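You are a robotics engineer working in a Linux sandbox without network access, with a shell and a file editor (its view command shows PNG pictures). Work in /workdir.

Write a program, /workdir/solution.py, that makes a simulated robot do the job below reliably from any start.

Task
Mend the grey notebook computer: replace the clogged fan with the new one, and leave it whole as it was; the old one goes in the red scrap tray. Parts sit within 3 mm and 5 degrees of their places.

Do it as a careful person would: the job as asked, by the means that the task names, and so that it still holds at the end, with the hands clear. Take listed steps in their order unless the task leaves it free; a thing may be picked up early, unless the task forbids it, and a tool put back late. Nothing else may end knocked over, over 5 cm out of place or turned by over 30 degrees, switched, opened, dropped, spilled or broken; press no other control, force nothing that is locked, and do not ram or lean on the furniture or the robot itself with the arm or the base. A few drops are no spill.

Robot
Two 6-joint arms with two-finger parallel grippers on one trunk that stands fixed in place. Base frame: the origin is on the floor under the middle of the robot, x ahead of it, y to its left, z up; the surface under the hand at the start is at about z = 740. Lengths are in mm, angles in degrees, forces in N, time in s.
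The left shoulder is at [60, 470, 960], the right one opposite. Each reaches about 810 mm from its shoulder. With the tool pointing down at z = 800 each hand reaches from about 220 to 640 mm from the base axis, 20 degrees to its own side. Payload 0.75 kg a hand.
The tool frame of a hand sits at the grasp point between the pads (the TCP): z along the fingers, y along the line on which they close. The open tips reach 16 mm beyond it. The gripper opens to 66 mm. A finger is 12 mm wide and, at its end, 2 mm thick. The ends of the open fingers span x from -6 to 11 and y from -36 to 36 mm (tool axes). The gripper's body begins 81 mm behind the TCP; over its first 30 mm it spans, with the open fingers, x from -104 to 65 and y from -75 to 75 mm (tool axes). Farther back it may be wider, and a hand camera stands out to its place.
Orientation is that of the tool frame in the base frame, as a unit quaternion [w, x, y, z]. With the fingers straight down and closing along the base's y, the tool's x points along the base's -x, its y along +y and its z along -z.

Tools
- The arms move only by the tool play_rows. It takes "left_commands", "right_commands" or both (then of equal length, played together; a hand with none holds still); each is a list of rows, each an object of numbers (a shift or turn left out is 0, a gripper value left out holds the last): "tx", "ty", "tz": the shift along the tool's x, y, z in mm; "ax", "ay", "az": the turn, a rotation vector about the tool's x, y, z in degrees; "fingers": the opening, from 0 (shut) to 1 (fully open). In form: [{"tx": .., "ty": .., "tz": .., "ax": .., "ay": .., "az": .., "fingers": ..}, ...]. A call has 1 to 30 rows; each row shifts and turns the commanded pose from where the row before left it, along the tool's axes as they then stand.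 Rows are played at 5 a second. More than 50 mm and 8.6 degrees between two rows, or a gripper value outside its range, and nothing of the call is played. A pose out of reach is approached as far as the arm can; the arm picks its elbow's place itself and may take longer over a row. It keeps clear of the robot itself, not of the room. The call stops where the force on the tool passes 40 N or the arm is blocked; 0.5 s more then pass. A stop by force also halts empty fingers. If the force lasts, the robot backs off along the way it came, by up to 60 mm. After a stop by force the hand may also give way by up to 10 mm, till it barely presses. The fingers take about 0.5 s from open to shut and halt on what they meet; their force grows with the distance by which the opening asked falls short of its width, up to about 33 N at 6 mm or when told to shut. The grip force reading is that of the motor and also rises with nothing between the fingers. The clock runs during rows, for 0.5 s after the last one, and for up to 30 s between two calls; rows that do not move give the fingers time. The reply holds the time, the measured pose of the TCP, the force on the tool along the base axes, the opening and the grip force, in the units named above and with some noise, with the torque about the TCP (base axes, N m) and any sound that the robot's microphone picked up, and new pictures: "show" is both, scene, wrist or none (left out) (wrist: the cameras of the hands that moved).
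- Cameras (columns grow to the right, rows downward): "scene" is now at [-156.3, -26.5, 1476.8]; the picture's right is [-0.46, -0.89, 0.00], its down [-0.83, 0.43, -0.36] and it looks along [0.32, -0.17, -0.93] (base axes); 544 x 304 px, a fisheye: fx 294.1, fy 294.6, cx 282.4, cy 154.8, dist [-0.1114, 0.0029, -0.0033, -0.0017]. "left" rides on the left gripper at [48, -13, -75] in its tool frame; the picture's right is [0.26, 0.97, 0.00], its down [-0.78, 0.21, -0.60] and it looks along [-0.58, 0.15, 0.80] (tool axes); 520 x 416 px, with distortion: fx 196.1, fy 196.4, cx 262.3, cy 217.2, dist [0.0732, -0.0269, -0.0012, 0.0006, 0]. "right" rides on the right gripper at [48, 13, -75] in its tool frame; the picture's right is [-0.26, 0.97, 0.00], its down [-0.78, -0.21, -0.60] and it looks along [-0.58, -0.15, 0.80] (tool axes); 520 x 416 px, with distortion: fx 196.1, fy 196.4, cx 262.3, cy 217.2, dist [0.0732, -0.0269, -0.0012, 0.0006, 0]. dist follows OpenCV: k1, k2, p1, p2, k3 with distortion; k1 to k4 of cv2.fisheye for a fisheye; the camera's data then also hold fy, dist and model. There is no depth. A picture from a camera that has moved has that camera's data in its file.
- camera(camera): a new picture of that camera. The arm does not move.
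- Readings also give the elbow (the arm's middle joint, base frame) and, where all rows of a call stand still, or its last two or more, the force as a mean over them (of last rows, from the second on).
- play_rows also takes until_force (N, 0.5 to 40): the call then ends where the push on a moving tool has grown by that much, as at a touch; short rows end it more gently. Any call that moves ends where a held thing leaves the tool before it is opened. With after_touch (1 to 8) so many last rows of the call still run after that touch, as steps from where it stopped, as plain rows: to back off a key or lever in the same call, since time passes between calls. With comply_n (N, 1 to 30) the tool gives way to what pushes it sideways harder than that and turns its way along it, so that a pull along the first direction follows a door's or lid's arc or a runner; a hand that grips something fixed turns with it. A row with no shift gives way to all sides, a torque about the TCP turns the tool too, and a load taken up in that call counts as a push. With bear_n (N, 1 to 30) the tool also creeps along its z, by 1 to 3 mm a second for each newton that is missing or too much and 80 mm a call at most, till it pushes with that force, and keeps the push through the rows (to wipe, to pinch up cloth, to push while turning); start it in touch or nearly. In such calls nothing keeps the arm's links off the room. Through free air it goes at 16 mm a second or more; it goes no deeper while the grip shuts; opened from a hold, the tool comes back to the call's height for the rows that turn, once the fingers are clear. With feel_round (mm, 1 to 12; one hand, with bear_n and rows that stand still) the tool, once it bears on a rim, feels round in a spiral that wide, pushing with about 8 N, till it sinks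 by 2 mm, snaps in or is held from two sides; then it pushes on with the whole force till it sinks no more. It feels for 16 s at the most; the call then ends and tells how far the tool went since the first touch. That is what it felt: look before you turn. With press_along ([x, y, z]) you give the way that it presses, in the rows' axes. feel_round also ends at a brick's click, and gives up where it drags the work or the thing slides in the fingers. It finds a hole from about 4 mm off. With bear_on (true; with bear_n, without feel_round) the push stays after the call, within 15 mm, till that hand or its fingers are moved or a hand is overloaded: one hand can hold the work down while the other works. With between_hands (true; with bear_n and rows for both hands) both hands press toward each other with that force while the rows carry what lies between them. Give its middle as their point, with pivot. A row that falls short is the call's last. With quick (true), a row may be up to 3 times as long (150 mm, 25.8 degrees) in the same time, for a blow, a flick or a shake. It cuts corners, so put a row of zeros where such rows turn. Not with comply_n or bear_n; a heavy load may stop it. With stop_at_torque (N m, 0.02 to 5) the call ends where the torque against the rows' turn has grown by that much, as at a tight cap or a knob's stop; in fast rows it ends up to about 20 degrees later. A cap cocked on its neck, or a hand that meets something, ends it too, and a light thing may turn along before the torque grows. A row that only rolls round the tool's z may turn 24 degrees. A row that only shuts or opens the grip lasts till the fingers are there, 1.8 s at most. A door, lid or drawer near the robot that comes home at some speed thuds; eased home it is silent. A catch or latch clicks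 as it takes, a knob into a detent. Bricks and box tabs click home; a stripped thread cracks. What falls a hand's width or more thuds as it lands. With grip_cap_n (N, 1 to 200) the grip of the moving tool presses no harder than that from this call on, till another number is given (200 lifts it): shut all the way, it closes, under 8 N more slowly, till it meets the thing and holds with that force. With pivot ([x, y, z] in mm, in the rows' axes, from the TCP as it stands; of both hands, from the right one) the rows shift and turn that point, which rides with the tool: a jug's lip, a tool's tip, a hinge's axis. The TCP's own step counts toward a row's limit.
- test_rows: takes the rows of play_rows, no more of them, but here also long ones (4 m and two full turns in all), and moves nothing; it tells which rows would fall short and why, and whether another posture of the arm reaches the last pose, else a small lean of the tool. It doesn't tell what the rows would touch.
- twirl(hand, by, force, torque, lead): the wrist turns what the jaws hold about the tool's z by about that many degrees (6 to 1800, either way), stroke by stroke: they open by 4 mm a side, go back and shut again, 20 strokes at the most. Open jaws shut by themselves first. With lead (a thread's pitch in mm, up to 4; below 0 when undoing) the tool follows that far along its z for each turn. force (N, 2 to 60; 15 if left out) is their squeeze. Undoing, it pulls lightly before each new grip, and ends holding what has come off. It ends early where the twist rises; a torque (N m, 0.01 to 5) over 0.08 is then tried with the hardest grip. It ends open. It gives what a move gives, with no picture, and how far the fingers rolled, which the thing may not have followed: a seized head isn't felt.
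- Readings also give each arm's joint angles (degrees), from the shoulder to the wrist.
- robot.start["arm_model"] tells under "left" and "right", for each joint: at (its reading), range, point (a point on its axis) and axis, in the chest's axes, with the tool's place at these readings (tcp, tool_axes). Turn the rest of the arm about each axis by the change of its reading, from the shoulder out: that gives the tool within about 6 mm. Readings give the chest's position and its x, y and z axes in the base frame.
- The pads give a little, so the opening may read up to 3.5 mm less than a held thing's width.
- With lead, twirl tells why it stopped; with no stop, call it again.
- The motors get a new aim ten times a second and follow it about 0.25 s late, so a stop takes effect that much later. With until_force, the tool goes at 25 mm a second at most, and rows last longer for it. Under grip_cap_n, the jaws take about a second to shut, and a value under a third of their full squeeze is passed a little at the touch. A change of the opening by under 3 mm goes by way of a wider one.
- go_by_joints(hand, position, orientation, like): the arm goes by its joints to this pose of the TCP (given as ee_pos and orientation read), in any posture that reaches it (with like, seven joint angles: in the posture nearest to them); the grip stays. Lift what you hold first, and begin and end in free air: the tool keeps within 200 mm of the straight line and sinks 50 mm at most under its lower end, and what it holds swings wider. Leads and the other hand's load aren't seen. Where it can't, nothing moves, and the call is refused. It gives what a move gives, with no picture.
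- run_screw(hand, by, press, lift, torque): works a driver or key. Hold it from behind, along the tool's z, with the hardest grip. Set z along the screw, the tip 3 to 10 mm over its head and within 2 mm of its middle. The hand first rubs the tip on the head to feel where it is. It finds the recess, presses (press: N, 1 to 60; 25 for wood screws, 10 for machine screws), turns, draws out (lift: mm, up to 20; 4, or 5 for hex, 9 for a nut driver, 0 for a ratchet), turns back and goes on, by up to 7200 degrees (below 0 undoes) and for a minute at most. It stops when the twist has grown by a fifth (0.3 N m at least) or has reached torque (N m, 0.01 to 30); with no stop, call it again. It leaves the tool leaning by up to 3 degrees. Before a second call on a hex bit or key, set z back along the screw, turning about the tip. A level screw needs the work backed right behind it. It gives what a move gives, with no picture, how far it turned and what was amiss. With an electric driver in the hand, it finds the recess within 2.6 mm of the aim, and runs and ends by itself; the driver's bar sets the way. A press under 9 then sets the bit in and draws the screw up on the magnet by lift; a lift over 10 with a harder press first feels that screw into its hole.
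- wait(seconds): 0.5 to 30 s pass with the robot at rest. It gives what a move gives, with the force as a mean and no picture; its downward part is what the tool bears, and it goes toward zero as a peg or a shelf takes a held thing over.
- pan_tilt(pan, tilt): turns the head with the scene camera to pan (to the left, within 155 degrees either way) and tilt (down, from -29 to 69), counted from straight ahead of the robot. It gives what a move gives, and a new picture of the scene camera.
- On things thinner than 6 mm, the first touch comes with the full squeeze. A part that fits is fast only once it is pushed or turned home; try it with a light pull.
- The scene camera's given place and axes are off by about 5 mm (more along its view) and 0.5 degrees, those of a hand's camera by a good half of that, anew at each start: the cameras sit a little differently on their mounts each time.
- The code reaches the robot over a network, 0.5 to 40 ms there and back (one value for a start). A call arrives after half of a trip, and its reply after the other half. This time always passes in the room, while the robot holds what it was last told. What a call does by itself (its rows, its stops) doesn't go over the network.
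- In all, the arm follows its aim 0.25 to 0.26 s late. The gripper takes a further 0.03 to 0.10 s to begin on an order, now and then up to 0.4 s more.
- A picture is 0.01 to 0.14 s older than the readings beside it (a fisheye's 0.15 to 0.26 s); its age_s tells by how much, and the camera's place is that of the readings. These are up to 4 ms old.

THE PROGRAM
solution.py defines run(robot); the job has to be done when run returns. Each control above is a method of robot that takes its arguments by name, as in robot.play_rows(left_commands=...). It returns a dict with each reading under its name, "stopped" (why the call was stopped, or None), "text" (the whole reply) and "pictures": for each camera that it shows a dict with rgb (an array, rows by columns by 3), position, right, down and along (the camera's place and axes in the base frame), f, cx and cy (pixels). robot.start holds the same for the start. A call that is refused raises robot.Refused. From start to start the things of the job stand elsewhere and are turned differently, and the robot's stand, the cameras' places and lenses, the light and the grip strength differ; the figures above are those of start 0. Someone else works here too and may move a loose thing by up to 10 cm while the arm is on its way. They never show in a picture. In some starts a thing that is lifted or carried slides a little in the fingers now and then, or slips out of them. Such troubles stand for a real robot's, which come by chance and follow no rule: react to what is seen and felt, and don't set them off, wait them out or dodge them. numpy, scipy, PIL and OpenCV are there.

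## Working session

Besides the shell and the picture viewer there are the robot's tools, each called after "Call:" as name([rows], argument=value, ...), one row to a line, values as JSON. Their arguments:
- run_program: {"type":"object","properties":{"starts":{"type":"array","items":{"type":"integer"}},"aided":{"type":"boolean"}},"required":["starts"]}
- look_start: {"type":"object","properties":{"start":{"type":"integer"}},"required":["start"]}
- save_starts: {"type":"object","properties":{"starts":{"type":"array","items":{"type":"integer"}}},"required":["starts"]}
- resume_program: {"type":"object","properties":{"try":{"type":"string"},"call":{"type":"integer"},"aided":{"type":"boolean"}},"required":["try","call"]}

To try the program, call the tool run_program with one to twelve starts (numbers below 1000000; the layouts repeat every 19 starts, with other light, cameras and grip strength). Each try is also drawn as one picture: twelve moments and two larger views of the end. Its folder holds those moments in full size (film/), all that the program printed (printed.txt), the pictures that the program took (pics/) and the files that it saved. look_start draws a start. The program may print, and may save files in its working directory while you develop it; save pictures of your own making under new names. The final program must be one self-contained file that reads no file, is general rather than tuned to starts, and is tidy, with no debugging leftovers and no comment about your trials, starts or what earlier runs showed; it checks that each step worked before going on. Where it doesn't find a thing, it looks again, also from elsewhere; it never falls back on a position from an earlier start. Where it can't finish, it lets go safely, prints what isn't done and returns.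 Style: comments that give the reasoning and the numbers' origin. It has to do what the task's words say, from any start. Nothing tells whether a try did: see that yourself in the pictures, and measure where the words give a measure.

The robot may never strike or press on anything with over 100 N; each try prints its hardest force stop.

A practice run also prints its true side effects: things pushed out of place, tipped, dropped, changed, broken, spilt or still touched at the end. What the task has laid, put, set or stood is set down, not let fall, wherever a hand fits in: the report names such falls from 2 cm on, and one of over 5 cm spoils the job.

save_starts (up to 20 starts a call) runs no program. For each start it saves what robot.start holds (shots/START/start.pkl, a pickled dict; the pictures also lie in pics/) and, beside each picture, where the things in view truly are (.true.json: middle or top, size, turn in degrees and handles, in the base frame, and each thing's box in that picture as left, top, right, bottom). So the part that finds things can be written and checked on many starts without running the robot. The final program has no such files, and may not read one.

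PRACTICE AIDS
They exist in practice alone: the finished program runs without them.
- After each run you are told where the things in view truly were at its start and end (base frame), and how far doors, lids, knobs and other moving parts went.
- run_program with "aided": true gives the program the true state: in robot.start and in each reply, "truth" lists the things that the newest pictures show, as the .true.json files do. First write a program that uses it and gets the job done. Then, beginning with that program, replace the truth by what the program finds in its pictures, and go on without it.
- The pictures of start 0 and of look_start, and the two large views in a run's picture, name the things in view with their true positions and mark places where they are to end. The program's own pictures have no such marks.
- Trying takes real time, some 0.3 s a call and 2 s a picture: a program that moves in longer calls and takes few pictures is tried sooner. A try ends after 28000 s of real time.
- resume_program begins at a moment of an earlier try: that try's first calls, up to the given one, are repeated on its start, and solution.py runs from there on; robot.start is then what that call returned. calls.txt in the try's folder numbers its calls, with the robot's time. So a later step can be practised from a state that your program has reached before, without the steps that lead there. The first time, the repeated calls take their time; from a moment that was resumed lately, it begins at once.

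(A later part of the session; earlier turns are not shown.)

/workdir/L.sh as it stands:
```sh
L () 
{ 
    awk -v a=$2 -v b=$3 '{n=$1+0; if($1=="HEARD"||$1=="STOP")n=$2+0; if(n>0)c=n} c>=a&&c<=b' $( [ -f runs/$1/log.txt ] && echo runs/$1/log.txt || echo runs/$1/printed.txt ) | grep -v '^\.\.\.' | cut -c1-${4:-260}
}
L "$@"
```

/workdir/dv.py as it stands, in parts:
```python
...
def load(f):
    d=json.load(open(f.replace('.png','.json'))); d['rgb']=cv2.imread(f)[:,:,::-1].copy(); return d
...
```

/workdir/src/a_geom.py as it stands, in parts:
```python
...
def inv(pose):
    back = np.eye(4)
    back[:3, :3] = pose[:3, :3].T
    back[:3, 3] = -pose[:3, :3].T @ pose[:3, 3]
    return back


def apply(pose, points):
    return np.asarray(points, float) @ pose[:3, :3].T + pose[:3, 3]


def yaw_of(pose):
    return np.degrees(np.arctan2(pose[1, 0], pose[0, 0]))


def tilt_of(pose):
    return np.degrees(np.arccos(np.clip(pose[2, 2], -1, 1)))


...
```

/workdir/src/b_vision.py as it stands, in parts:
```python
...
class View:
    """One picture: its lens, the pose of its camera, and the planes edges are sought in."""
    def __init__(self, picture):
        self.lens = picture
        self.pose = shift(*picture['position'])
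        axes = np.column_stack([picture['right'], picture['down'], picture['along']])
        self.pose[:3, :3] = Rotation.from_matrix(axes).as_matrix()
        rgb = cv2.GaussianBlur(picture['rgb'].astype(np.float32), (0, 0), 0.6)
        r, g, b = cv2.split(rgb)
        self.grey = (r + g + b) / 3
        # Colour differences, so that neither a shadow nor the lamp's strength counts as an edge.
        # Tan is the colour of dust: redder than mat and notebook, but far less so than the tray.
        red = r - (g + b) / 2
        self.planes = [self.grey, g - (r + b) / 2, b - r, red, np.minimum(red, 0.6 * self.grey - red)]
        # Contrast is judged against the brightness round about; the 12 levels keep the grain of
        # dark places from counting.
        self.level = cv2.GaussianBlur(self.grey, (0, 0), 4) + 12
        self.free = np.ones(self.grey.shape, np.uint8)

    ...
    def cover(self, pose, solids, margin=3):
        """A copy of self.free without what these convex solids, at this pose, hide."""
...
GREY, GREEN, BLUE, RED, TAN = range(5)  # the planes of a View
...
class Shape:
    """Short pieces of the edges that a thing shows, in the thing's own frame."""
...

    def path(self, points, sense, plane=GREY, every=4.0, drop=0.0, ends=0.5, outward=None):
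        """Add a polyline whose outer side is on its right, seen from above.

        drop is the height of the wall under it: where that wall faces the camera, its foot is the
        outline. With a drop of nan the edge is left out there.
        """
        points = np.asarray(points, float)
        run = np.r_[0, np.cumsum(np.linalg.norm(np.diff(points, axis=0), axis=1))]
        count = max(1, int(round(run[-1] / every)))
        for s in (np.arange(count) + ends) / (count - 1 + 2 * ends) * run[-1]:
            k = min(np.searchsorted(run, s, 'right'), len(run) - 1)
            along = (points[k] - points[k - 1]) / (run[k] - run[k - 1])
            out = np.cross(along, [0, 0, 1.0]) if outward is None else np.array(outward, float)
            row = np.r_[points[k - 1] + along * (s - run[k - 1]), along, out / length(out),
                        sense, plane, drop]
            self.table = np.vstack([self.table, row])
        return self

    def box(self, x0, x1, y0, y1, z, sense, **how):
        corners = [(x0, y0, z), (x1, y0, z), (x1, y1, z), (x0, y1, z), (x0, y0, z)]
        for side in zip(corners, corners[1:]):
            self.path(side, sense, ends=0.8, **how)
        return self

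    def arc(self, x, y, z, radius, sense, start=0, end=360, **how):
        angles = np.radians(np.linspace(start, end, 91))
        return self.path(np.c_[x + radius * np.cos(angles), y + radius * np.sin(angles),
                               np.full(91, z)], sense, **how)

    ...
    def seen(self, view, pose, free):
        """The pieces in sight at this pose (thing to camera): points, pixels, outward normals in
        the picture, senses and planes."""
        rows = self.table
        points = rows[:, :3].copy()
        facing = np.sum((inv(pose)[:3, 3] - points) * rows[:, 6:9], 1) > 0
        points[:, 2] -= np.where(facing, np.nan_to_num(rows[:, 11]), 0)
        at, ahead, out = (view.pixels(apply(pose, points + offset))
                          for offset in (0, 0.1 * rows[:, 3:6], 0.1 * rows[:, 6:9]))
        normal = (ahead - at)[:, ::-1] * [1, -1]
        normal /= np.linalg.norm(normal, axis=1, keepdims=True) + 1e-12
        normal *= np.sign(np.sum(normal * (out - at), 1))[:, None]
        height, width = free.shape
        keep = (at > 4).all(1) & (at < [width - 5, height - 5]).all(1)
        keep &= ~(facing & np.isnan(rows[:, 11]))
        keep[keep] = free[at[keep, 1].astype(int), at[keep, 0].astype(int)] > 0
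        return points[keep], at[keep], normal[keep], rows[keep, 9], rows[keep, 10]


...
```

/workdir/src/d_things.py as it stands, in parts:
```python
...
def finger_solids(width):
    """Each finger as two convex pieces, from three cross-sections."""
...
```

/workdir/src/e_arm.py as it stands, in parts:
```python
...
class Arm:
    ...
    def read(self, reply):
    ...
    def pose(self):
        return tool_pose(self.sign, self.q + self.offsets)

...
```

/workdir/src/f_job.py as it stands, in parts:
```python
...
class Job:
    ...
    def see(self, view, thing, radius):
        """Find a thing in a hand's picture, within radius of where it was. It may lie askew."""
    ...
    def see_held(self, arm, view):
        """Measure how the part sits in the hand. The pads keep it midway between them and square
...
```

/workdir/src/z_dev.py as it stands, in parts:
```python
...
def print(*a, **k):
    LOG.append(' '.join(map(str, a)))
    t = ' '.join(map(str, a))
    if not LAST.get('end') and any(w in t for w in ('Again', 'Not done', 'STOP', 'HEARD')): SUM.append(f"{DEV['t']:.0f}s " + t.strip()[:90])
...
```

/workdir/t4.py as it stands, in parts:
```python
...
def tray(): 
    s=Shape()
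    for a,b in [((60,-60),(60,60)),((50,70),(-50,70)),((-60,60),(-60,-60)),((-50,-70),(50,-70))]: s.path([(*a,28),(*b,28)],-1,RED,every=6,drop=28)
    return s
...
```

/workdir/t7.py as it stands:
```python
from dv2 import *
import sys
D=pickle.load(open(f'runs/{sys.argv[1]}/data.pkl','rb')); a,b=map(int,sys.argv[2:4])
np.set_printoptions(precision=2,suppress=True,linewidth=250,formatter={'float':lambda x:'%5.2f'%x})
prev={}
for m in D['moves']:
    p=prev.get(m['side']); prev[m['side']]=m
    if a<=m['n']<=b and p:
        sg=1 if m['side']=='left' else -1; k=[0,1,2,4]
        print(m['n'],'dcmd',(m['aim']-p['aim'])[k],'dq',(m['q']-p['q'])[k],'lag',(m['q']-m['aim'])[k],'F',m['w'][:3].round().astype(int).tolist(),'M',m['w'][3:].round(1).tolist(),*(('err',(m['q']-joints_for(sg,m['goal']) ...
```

View /workdir/pics/v.png

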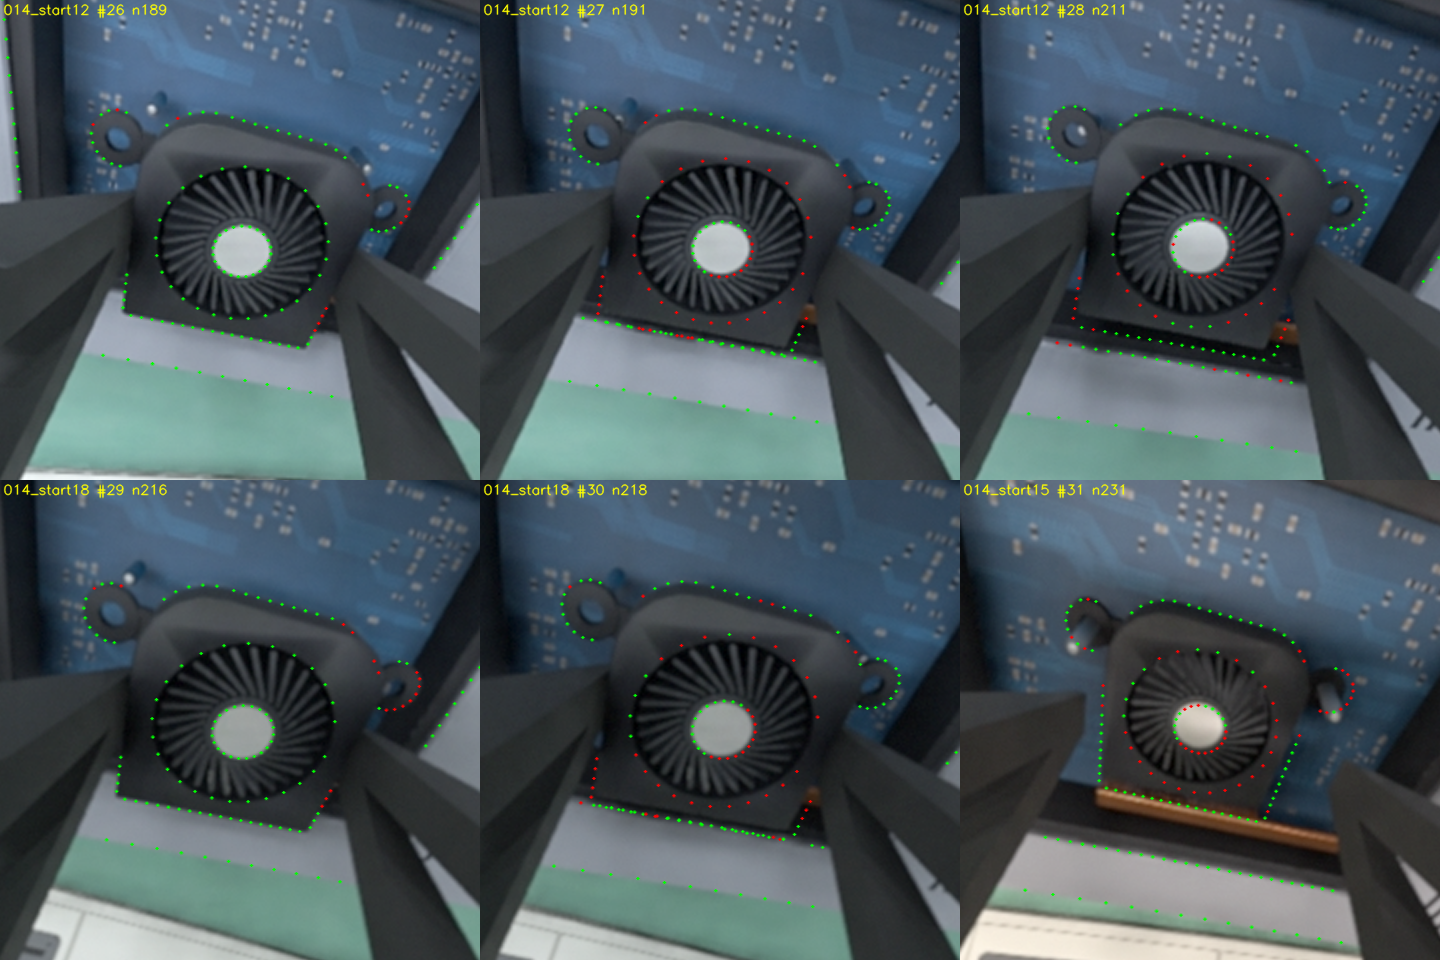

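```bash
cd /workdir; cat > hv.py <<'E'
# offline harness: the program's own Job on stored pictures
import pickle,glob,json,time
for f in sorted(glob.glob('/workdir/src/[a-f]_*.py')): exec(open(f).read())
np.set_printoptions(precision=1,suppress=True,linewidth=200)
class FR: start=pickle.load(open('/workdir/shots/0/start.pkl','rb'))
def pics(run): return pickle.load(open(f'/workdir/runs/{run}/data.pkl','rb'))['pics']
def setup(j,P):
    arm=j.left if P['side']=='left' else j.right
    arm.q,arm.offsets,arm.mount,arm.width,arm.held=P['q'],P['off'],P['mount'],P['w'],P['held']
    j.notebook=P['nb']
    for t in j.things: t.pose=P['things'][t.name]
    arm.part={t.name:t for t in j.things}.get(P['part'])
    v=View(P['lens']); v.pose=arm.pose@arm.mount; v.free=v.cover(inv(arm.mount),finger_solids(arm.width),2); v.sure=P['sure']
    return arm,v
def err(P,name,pose,h):
    t=P['truth'].get({'scrap tray':'red scrap tray'}.get(name,name)); n=P['truth'].get('grey notebook computer')
    if t is None: return None
    mine=apply(inv(P['nb']),apply(pose,[0,0,h/2])); true=np.array(t['centre'])-[n['centre'][0],n['centre'][1],778]
    return np.r_[mine-true,(yaw_of(inv(P['nb'])@pose)-90-t['yaw']+90)%180-90,tilt_of(pose),t['tilt']],true
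RUNS=sorted(x.split('/')[-1] for x in glob.glob('/workdir/runs/01[34]_*'))
E
cat > t11.py <<'E'
from hv import *
j=Job(FR)
def newshape(plane,ring=5,hub=2,holes=False,sides=False):
    s=Shape().arc(0,0,10.8,21.1,1,every=ring).arc(0,0,10.5,7.2,-1,every=hub)
    wall=dict(plane=plane,every=3,drop=11)
    s.path([(-26.7,11.5,11),(-26.7,-11.5,11)],1,ends=.8,**wall)
    s.arc(-11.4,11.5,11,15.3,1,125,180,**wall); s.arc(-11.4,-11.5,11,15.3,1,180,235,**wall)
    for side in (-1,1):
        s.arc(-16,33*side,2.6,5.6,1,90*side-110,90*side+110,plane=plane,every=2,drop=2.6)
    if sides:
        for a,b in (((26.8,26.8),(-8,26.8)),((-8,-26.8),(26.8,-26.8))): s.path([(*a,11),(*b,11)],1,ends=.8,**wall)
    return s
SH={'old':j.new_fan.shape,'grey':newshape(GREY),'grey3':newshape(GREY,3,1.5),'blue3':newshape(BLUE,3,1.5),'blue3s':newshape(BLUE,3,1.5,sides=True)}
L={}
_s=search
def search(*a,**k):
    L['f']=_s(*a,**k); return L['f']
import hv; hv.search=search
res={k:[] for k in SH}
for run in RUNS:
    PP=pics(run); first=None
    for i,P in enumerate(PP):
        if P['part']!='new fan': first=None; continue
        if first is None: first=P['held']
        if P['side']!='left': continue
        for k,s in SH.items():
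            arm,v=setup(j,P); arm.held=first; j.new_fan.shape=s
            ok=j.see_held(arm,v); e,true=err(P,'new fan',arm.pose@arm.held,11)
            if np.hypot(true[0]-43,true[1]+75)<10 and e[5]<3: res[k].append(np.r_[e,L['f'].share,true[2],L['f'].values])
for k,r in res.items():
    r=np.array(r)
    for nm,m in (('high',r[:,7]>15),('low',r[:,7]<=15)):
        print(k,nm,m.sum(),'mean',r[m][:,:5].mean(0),'sd',np.array2string(r[m][:,:5].std(0),precision=2),'max',np.abs(r[m][:,:5]).max(0),'share %.2f min %.2f'%(r[m][:,6].mean(),r[m][:,6].min()),'d',r[m][:,8:].mean(0),r[m][:,8:].std(0))
E
time python t11.py
```

```text
old high 18 mean [0.5 0.4 0.2 0.  1.1] sd [0.47 0.41 0.4  0.28 0.29] max [1.7 1.2 0.9 0.6 1.6] share 0.87 min 0.84 d [-0.   0.  -0.1  0.4  0.8  0.1] [0.8 0.1 0.2 0.2 0.4 0.2]
old low 18 mean [0.1 0.3 1.1 0.1 3.1] sd [0.65 0.36 1.31 0.23 2.85] max [1.6 1.4 3.5 0.6 8.7] share 0.73 min 0.58 d [ 0.1  0.  -0.8  0.3 -0.9  0. ] [0.7 0.  1.2 0.3 3.9 0.3]
grey high 18 mean [0.5 0.4 0.2 0.1 1. ] sd [0.47 0.41 0.42 0.3  0.27] max [1.7 1.3 1.  0.7 1.5] share 0.87 min 0.81 d [-0.1  0.   0.   0.4  0.7  0. ] [0.8 0.  0.2 0.2 0.4 0.3]
grey low 18 mean [0.3 0.3 0.5 0.1 0.4] sd [0.5  0.37 0.35 0.22 0.23] max [1.6 1.4 0.9 0.5 0.9] share 0.92 min 0.88 d [ 0.   0.  -0.2  0.2  1.1  0. ] [0.8 0.  0.2 0.2 0.4 0.3]
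grey3 high 18 mean [0.6 0.4 0.1 0.1 0.9] sd [0.46 0.41 0.4  0.29 0.26] max [1.7 1.3 1.  0.7 1.2] share 0.89 min 0.85 d [-0.1  0.   0.1  0.3  0.6  0. ] [0.8 0.  0.2 0.2 0.4 0.3]
grey3 low 18 mean [0.3 0.3 0.4 0.2 0.4] sd [0.5  0.37 0.35 0.22 0.21] max [1.6 1.4 0.8 0.5 0.9] share 0.93 min 0.88 d [ 0.   0.  -0.1  0.1  0.9 -0. ] [0.8 0.  0.2 0.2 0.4 0.3]
blue3 high 18 mean [0.5 0.4 0.2 0.2 1. ] sd [0.49 0.41 0.43 0.28 0.3 ] max [1.8 1.3 0.9 0.7 1.9] share 0.91 min 0.88 d [-0.   0.  -0.   0.3  0.8 -0.1] [0.8 0.1 0.2 0.2 0.4 0.2]
blue3 low 18 mean [0.3 0.3 0.4 0.2 0.4] sd [0.47 0.37 0.32 0.25 0.2 ] max [1.7 1.4 0.7 0.8 0.9] share 0.95 min 0.92 d [-0.   0.1 -0.1  0.1  0.8 -0.1] [0.8 0.  0.2 0.2 0.4 0.2]
blue3s high 18 mean [0.5 0.4 0.2 0.2 1. ] sd [0.49 0.41 0.43 0.28 0.28] max [1.7 1.3 0.9 0.7 1.7] share 0.86 min 0.81 d [-0.   0.  -0.   0.3  0.8 -0.1] [0.8 0.1 0.2 0.2 0.4 0.2]
blue3s low 18 mean [0.3 0.3 0.4 0.2 0.4] sd [0.47 0.37 0.32 0.26 0.21] max [1.7 1.4 0.7 0.7 1. ] share 0.88 min 0.85 d [-0.   0.1 -0.1  0.1  0.8 -0.1] [0.8 0.  0.2 0.2 0.4 0.2]
real	2m18.498s
user	2m8.722s
sys	0m2.117s
```

```bash
cd /workdir; ./L.sh 014_start18 214 250 420; python t7.py 014_start18 228 243
```

```text
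 216   318s  look#29 left [488.7 100.2 815. ] share 0.98 n 126 sure [ 1.03 -0.34  0.64 -1.65 -1.82  0.02]
 216   318s   held True new fan share 0.86 n 118 [-0.6  0.  -0.3  0.8  0.6 -0.1] [est-true [0.  0.4 0.9] yaw 0.0 tilt 1.2/1 true(nb) [ 44. -73.  24.]]
 218   320s  look#30 left [489.   97.1 797.8] share 0.97 n 92 sure [ 0.97 -0.17  0.37 -1.58 -1.55  0.09]
 218   320s   held True new fan share 0.59 n 116 [ 0.3 -0.  -2.3  0.2 -6.5  0.1] [est-true [-0.1  0.4  3. ] yaw -0.1 tilt 6.5/1 true(nb) [ 44. -76.   7.]]
 233   335s    press [490.   97.5 772.3] [ 3.6 -1.2 12.8]
 233   335s   lower left True end [ 0.8 -0.1  4.4] rot [-0.2 -0.3 -0. ] | (-0.4 0.5 19.5 -3) (0.2 0.6 17.0 1) (0.3 0.6 16.8 0) (0.3 0.6 15.1 1) (0.3 0.6 14.7 2) (0.1 0.7 13.4 2) (0.2 0.6 10.9 2) (0.2 0.6 10.6 2) (0.2 0.6 8.5 2) (0.2 0.4 7.1 2) (0.4 0.3 5.8 2) (0.6 0.1 5.3 5) (0.7 -0.2 5.2 7) (0.8 -0.1 4.4 13)
 234   336s    relax [489.8  97.4 772.3] [ 3.6 -1.2 12.8] [ 1.3 -0.7  1.9]
 236   337s  look#31 left [488.9  97.6 792.6] share 0.97 n 99 sure [ 1.03 -0.15  0.26 -1.66 -1.35  0.02]
 236   337s   held True new fan share 0.64 n 115 [-0.  -0.  -1.6  0.8 -6.   0.2] [est-true [-0.7  0.1  4.8] yaw -0.3 tilt 6.3/4 true(nb) [ 43. -75.   2.]]
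Again: the left arm fell short
 245   348s    press [458.  106.5 776.8] [-2.8 -4.3  5.5]
 247   349s    press [457.8 106.6 774.8] [  9.6 -15.5  13.6]
 247   349s   lower left True end [  0.3   0.2 -11.7] rot [ 0.  -0.2  0.3] | (31.8 -8.8 5.8 -4) (-0.0 0.1 -1.1 3) (0.4 -0.3 -1.8 4) (-0.0 0.1 -3.2 4) (-0.0 0.2 -3.5 4) (0.1 -0.0 -5.3 6) (0.5 0.1 -9.7 6) (0.4 0.1 -10.0 7) (0.3 0.2 -11.7 14)
 248   350s    relax [457.6 106.5 774.8] [  9.6 -15.5  13.6] [  6.7 -12.7   3.1]
 249   353s   fingers left 66 -> 66.1
228 dcmd [-0.00  0.13  0.03 -0.16] dq [ 0.00  0.18  0.04 -0.23] lag [-0.14  0.19  0.77 -0.17] F [-2, 3, 2] M [0.1, 0.1, 0.0]
229 dcmd [ 0.00  0.13  0.03 -0.16] dq [ 0.02  0.18 -0.08 -0.09] lag [-0.13  0.23  0.66 -0.10] F [-4, 3, 2] M [0.1, 0.1, -0.0]
230 dcmd [ 0.00  0.13  0.02 -0.16] dq [-0.00  0.20 -0.14 -0.05] lag [-0.13  0.30  0.49  0.00] F [-3, 2, 2] M [0.1, 0.1, 0.0]
231 dcmd [-0.00  0.14  0.02 -0.16] dq [ 0.00  0.15 -0.21  0.06] lag [-0.13  0.31  0.26  0.21] F [-4, 4, 5] M [0.0, 0.0, 0.0]
232 dcmd [ 0.00  0.14  0.02 -0.16] dq [ 0.01 -0.10  0.21 -0.27] lag [-0.11  0.08  0.45  0.10] F [-2, 2, 7] M [-0.0, 0.0, 0.0]
233 dcmd [ 0.00  0.38  0.18 -0.14] dq [ 0.00 -0.27  0.68 -0.67] lag [-0.11 -0.58  0.95 -0.42] F [4, -1, 13] M [-0.1, -0.1, 0.0]
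234 dcmd [-0.10 -2.17  0.49 -0.38] dq [ 0.03  0.18 -0.36  0.34] lag [ 0.01  1.78  0.09  0.29] F [1, -1, 2] M [-0.2, -0.2, 0.0]
235 dcmd [ 0.01 -2.92 -1.24  3.11] dq [ 0.01 -2.10  0.28  1.65] lag [ 0.00  2.61  1.61 -1.16] F [7, -7, -4] M [-0.1, -0.1, 0.0] err [-0.01 -0.29  0.87 -0.92] [0.1, 0.0, -1.6]
240 dcmd [-1.05 -0.23 10.09 -0.14] dq [-0.11 -2.99  8.11  0.19] lag [ 0.93 -0.15 -0.37 -0.83] F [7, -12, 3] M [-0.2, -0.0, -0.1] err [-0.04 -0.18  0.18 -0.07] [-0.0, 0.1, 0.9]
241 dcmd [ 0.04  0.28 -0.72 -0.05] dq [ 0.03  0.29 -0.43  0.19] lag [ 0.92 -0.15 -0.08 -0.59] F [3, -9, 4] M [-0.1, 0.1, -0.1] err [-0.01  0.00 -0.27  0.24] [0.4, -0.3, 1.3]
242 dcmd [ 0.01  0.06  0.84 -0.32] dq [-0.01 -0.04  0.36 -0.32] lag [ 0.90 -0.25 -0.56 -0.59] F [3, -9, 4] M [-0.2, -0.0, 0.0] err [-0.02 -0.10  0.08 -0.00] [-0.0, 0.1, 0.6]
243 dcmd [ 0.02  0.23 -0.06 -0.15] dq [ 0.02 -0.07  0.18 -0.19] lag [ 0.91 -0.55 -0.33 -0.63] F [3, -10, 4] M [-0.2, 0.1, 0.0] err [ 0.00 -0.30  0.24 -0.04] [-0.0, 0.2, 1.7]
```

```bash
cd /workdir; grep -h "look#" runs/01[34]_*/printed.txt | awk '{for(i=1;i<=NF;i++) if($i=="share"){s=$(i+1);n=$(i+3)}; if(n>=30 && s<0.85) print}' | cut -c1-130 | head -40; grep -h "look#" runs/01[34]_*/printed.txt | wc -l; grep -h "see scrap" runs/01[34]_*/printed.txt | cut -c1-150
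```

```text
   6    15s  look#0 right [296.2  12.9 886.7] share 0.84 n 464 sure [-0.11  2.66 -5.56  1.73  1.85  5.26]
 175   284s  look#25 left [268.9 -59.2 775.8] share 0.77 n 62 sure [-0.25 -0.1   0.52 -0.31 -0.14 -1.95]
   6    16s  look#0 right [337.7  13.5 882.6] share 0.84 n 431 sure [-0.64 -0.54  0.72  1.06 -0.77  0.59]
 109   182s  look#15 left [293.5  -9.9 780.8] share 0.81 n 72 sure [-0.59  0.52 -0.18 -0.29  0.6   0.78]
 184   284s  look#25 left [295.   -8.  777.5] share 0.79 n 72 sure [-0.58  0.46 -0.11 -0.44  0.62  0.86]
   6    16s  look#0 right [305.4 -30.7 886.9] share 0.78 n 446 sure [-1.07  0.28 -0.76 -1.04  1.85 -0.94]
 147   234s  look#20 right [467.7 -75.8 816.6] share 0.78 n 179 sure [ 0.01  0.21 -0.61 -1.39  1.46  0.67]
 149   237s  look#21 right [469.4 -78.9 776.5] share 0.82 n 146 sure [-0.13  0.19 -0.53 -1.11  1.45  0.46]
   6    16s  look#0 right [343.1  26.9 881.7] share 0.84 n 472 sure [-0.65  5.21 -9.74  0.9   4.45  0.73]
 152   244s  look#20 right [534.1 -17.2 823.7] share 0.84 n 87 sure [-0.52  0.1  -0.24  1.02 -0.14  0.92]
 154   247s  look#21 right [533.  -24.1 782.1] share 0.81 n 73 sure [-0.66  0.15 -0.26  0.97 -0.14  0.63]
 107   183s  look#15 left [266.9 -16.2 777.4] share 0.84 n 175 sure [ 1.45 -0.43  0.76 -2.13 -2.    0.83]
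 116   198s  look#17 right [271.8 -21.6 779.2] share 0.81 n 75 sure [-2.18 -0.36  0.25  4.32  2.5  -0.97]
 167   253s  look#23 right [ 512.7 -102.2  816.5] share 0.83 n 63 sure [-2.04 -0.25  0.11  3.87  2.01 -1.09]
 169   255s  look#24 right [ 511.1 -106.   776. ] share 0.83 n 30 UNSURE [-2.04 -0.25  0.11  3.87  2.01 -1.09]
 206   305s  look#28 left [269.7 -20.4 781.7] share 0.83 n 166 sure [ 1.45 -0.52  0.9  -1.99 -2.11  0.76]
 157   241s  look#21 right [ 244.5 -126.9  778. ] share 0.76 n 68 sure [-0.38  0.33 -0.66  0.55 -0.34 -0.64]
 102   174s  look#15 left [292.7  -9.9 779.3] share 0.83 n 36 UNSURE [-0.38  0.04 -0.23  1.69 -0.1   1.65]
 147   237s  look#21 right [438.4 -60.1 779. ] share 0.81 n 298 sure [ 1.27 -0.06  0.57 -3.57 -0.71 -2.08]
704
 123   209s   see scrap tray True share 0.80 n 40 [est-true [2.1 0.1 1.2] yaw -0.0 tilt 1.3/0 true(nb) [  70. -425.  -24.]]
 125   208s   see scrap tray False share 0.92 n 26 [est-true [ 3.8 -0.4 -1.1] yaw 0.4 tilt 2.7/0 true(nb) [  70. -425.  -24.]]
 169   254s   see scrap tray True share 0.93 n 29 [est-true [-0.2  0.1 -0.8] yaw -0.1 tilt 0.3/0 true(nb) [  70. -425.  -24.]]
  93   170s   see scrap tray True share 0.94 n 32 [est-true [ 4.6 -1.2  1.8] yaw -0.4 tilt 2.1/0 true(nb) [  70. -425.  -24.]]
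 127   210s   see scrap tray True share 0.96 n 47 [est-true [ 7.4 -2.2  0.7] yaw 0.1 tilt 1.6/0 true(nb) [  70. -425.  -24.]]
 127   209s   see scrap tray True share 0.66 n 67 [est-true [ 6.2 -0.7  0.8] yaw 0.2 tilt 0.4/0 true(nb) [  70. -425.  -24.]]
 124   204s   see scrap tray True share 0.69 n 70 [est-true [ 4.1 -1.9 -0.5] yaw 0.2 tilt 2.1/0 true(nb) [  70. -425.  -24.]]
 125   205s   see scrap tray True share 0.71 n 73 [est-true [ 4.6 -1.5  1.1] yaw 0.1 tilt 1.2/0 true(nb) [  70. -425.  -24.]]
 125   213s   see scrap tray True share 0.67 n 66 [est-true [ 4.  -4.5  0.4] yaw 0.1 tilt 1.7/0 true(nb) [  70. -425.  -24.]]
 128   212s   see scrap tray True share 0.96 n 48 [est-true [-0.1 -2.2 -1.7] yaw 0.1 tilt 0.5/0 true(nb) [  70. -425.  -24.]]
 136   219s   see scrap tray True share 0.67 n 70 [est-true [ 5.1 -2.3  1.7] yaw 0.2 tilt 0.7/0 true(nb) [  70. -425.  -24.]]
 125   207s   see scrap tray True share 0.69 n 61 [est-true [ 4.7 -2.6 -0.6] yaw 0.1 tilt 0.8/0 true(nb) [  70. -425.  -24.]]
 141   228s   see scrap tray True share 0.95 n 44 [est-true [ 0.  -0.4 -0.8] yaw -0.1 tilt 1.5/0 true(nb) [  70. -425.  -24.]]
 129   208s   see scrap tray True share 0.97 n 68 [est-true [ 2.8  0.2 -0.4] yaw 0.3 tilt 0.1/0 true(nb) [  70. -425.  -24.]]
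  91   165s   see scrap tray True share 0.83 n 42 [est-true [ 1.  -1.9  0.9] yaw -0.0 tilt 2.7/0 true(nb) [  70. -425.  -24.]]
 120   201s   see scrap tray True share 0.95 n 44 [est-true [ 0.2  1.1 -1. ] yaw -0.0 tilt 0.9/0 true(nb) [  70. -425.  -24.]]
```

```bash
cd /workdir; grep -B2 "see scrap" runs/014_start{1,3,12}/printed.txt | grep look | cut -c1-90; python t10.py 1.2 0 014_start1 19 014_start3 19 014_start12 19
```

```text
runs/014_start1/printed.txt- 127   210s  look#18 right [ 420.6 -300.2  807.8] share 0.00 n
runs/014_start3/printed.txt- 125   207s  look#18 right [ 417.9 -198.3  801.8] share 0.00 n
runs/014_start12/printed.txt- 124   204s  look#18 right [ 469.4 -303.5  806.4] share 0.00 
```

```bash
cd /workdir; grep -B2 "see scrap tray False" runs/01[34]_*/printed.txt | grep look | cut -c1-100; python t10.py 1.2 0 014_start1 18 014_start3 18 014_start12 18
```

```text
runs/013_start2/printed.txt- 125   208s  look#18 right [ 416.6 -151.6  805.3] share 0.00 n 0 UNSURE 
```

View /workdir/pics/v.png

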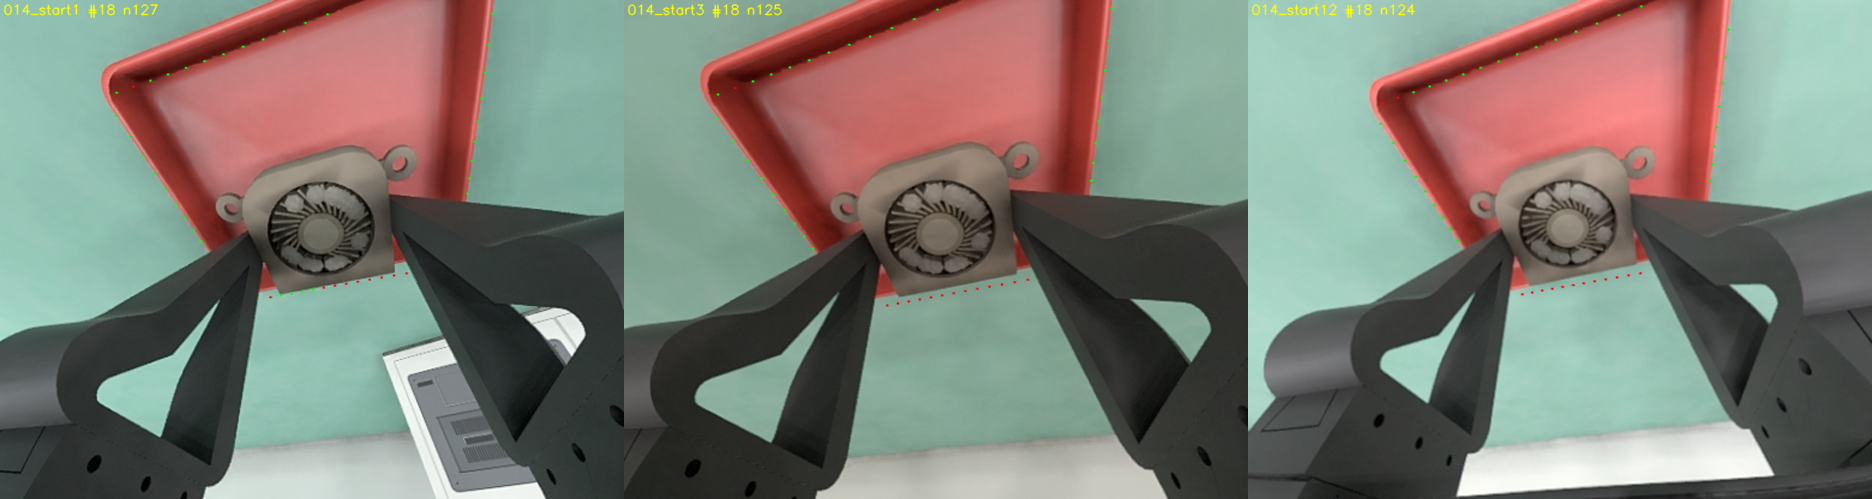

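```bash
cd /workdir; cp -r src old/src_v2; python - <<'E'
s=open('src/b_vision.py').read()
s=s.replace('''    def path(self, points, sense, plane=GREY, every=4.0, drop=0.0, ends=0.5, outward=None):
        """Add a polyline whose outer side is on its right, seen from above.

        drop is the height of the wall under it: where that wall faces the camera, its foot is the
        outline. With a drop of nan the edge is left out there.
        """''','''    def path(self, points, sense, plane=GREY, every=4.0, drop=0.0, taper=0.0, ends=0.5, outward=None):
        """Add a polyline whose outer side is on its right, seen from above.

        drop is the height of the wall under it, and taper that wall's inward slope. Where the wall
        faces the camera, its foot is the outline; with a drop of nan the edge is left out there.
        """''')
s=s.replace("out = np.cross(along, [0, 0, 1.0]) if outward is None else np.array(outward, float)",
"out = np.cross(along, [0, 0, 1]) - [0, 0, taper] if outward is None else np.array(outward, float)")
s=s.replace('''        points = rows[:, :3].copy()
        facing = np.sum((inv(pose)[:3, 3] - points) * rows[:, 6:9], 1) > 0
        points[:, 2] -= np.where(facing, np.nan_to_num(rows[:, 11]), 0)
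''','''        facing = np.sum((inv(pose)[:3, 3] - rows[:, :3]) * rows[:, 6:9], 1) > 0
        drop = np.where(facing, np.nan_to_num(rows[:, 11]), 0)
        points = rows[:, :3] + drop[:, None] * np.cross(rows[:, 3:6], rows[:, 6:9])
''')
open('src/b_vision.py','w').write(s)
E
cat > t12.py <<'E'
from hv import *
j=Job(FR); L={}
bf=Job.best_fit
def b(self,*a,**k):
    o=bf(self,*a,**k); L['f']=o[0]; return o
Job.best_fit=b
PS=[P for run in RUNS for P in pics(run) if P.get('seen',[0])[0]=='scrap tray']
for tp,X,Y in ((0,60,70),(0.15,60,70),(0.25,60,70),(0.35,60,70),(0.25,61,71)):
    j.tray.shape=j.tray.sought=Shape().box(-X,X,-Y,Y,28,-1,plane=RED,every=5,drop=28,taper=tp); r=[]
    for P in PS:
        arm,v=setup(j,P)
        if arm.part: v.free=v.cover(inv(arm.mount)@arm.held,[arm.part.corners])
        ok=j.see(v,j.tray,40); e,true=err(P,'scrap tray',j.tray.pose,28); r.append(np.r_[e[:5],L['f'].share,L['f'].count,ok])
    r=np.array(r); print(tp,X,Y,'mean',np.array2string(r.mean(0),precision=2),'sd',r.std(0),'min',np.array2string(r.min(0)[5:],precision=2))
E
python t12.py
```

```text
0 60 70 mean [ 3.14 -1.26  0.13  0.08  1.27  0.8  57.81  0.94] sd [ 2.3  1.4  1.1  0.2  0.8  0.2 11.2  0.2] min [ 0.42 42.    0.  ]
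0.15 60 70 mean [ 3.14 -1.26  0.13  0.08  1.27  0.8  57.81  0.94] sd [ 2.3  1.4  1.1  0.2  0.8  0.2 11.2  0.2] min [ 0.42 42.    0.  ]
0.25 60 70 mean [ 3.14 -1.26  0.13  0.08  1.27  0.8  57.81  0.94] sd [ 2.3  1.4  1.1  0.2  0.8  0.2 11.2  0.2] min [ 0.42 42.    0.  ]
0.35 60 70 mean [ 3.14 -1.26  0.13  0.08  1.27  0.8  57.81  0.94] sd [ 2.3  1.4  1.1  0.2  0.8  0.2 11.2  0.2] min [ 0.42 42.    0.  ]
0.25 61 71 mean [ 2.21 -1.24 -1.56  0.05  0.8   0.89 52.    1.  ] sd [ 2.9  1.3  1.   0.1  0.4  0.1 10.2  0. ] min [ 0.65 40.    1.  ]
```

```bash
cd /workdir; grep -n "taper\|facing" src/b_vision.py
```

```text
81:    def path(self, points, sense, plane=GREY, every=4.0, drop=0.0, taper=0.0, ends=0.5, outward=None):
84:        drop is the height of the wall under it, and taper that wall's inward slope. Where the wall
93:            out = np.cross(along, [0, 0, 1]) - [0, 0, taper] if outward is None else np.array(outward, float)
135:        facing = np.sum((inv(pose)[:3, 3] - rows[:, :3]) * rows[:, 6:9], 1) > 0
136:        drop = np.where(facing, np.nan_to_num(rows[:, 11]), 0)
145:        keep &= ~(facing & np.isnan(rows[:, 11]))
```

```bash
cd /workdir; cp old/src_v2/b_vision.py src/; python - <<'E'
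s=open('src/b_vision.py').read()
s=s.replace('''        # Tan is the colour of dust: redder than mat and notebook, but far less so than the tray.
        red = r - (g + b) / 2
        self.planes = [self.grey, g - (r + b) / 2, b - r, red, np.minimum(red, 0.6 * self.grey - red)]
''','''        # Red is capped, so that the shading within the tray does not either. Tan is the colour of
        # dust: redder than mat and notebook, but far less so than the tray.
        red = r - (g + b) / 2
        self.planes = [self.grey, g - (r + b) / 2, b - r, np.minimum(red, 0.3 * self.grey.mean()),
                       np.minimum(red, 0.6 * self.grey - red)]
''')
open('src/b_vision.py','w').write(s)
s=open('t12.py').read()
s=s.replace(",taper=tp","").replace("((0,60,70),(0.15,60,70),(0.25,60,70),(0.35,60,70),(0.25,61,71))","((0,60,70),(0,61,71),(0,62,72))")
open('t12.py','w').write(s)
E
python t12.py
```

```text
0 60 70 mean [-0.72 -0.83  0.2   0.07  0.72  0.91 48.06  1.  ] sd [2.2 2.1 1.8 0.1 0.5 0.1 8.1 0. ] min [ 0.66 39.    1.  ]
0 61 71 mean [ 0.06 -0.87 -0.65  0.08  0.69  0.94 48.56  1.  ] sd [2.2 1.3 1.  0.1 0.5 0.1 8.6 0. ] min [ 0.67 39.    1.  ]
0 62 72 mean [ 0.76 -1.1  -2.14  0.08  0.68  0.96 50.5   1.  ] sd [2.2 1.5 1.2 0.1 0.5 0.  8.7 0. ] min [ 0.95 41.    1.  ]
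```

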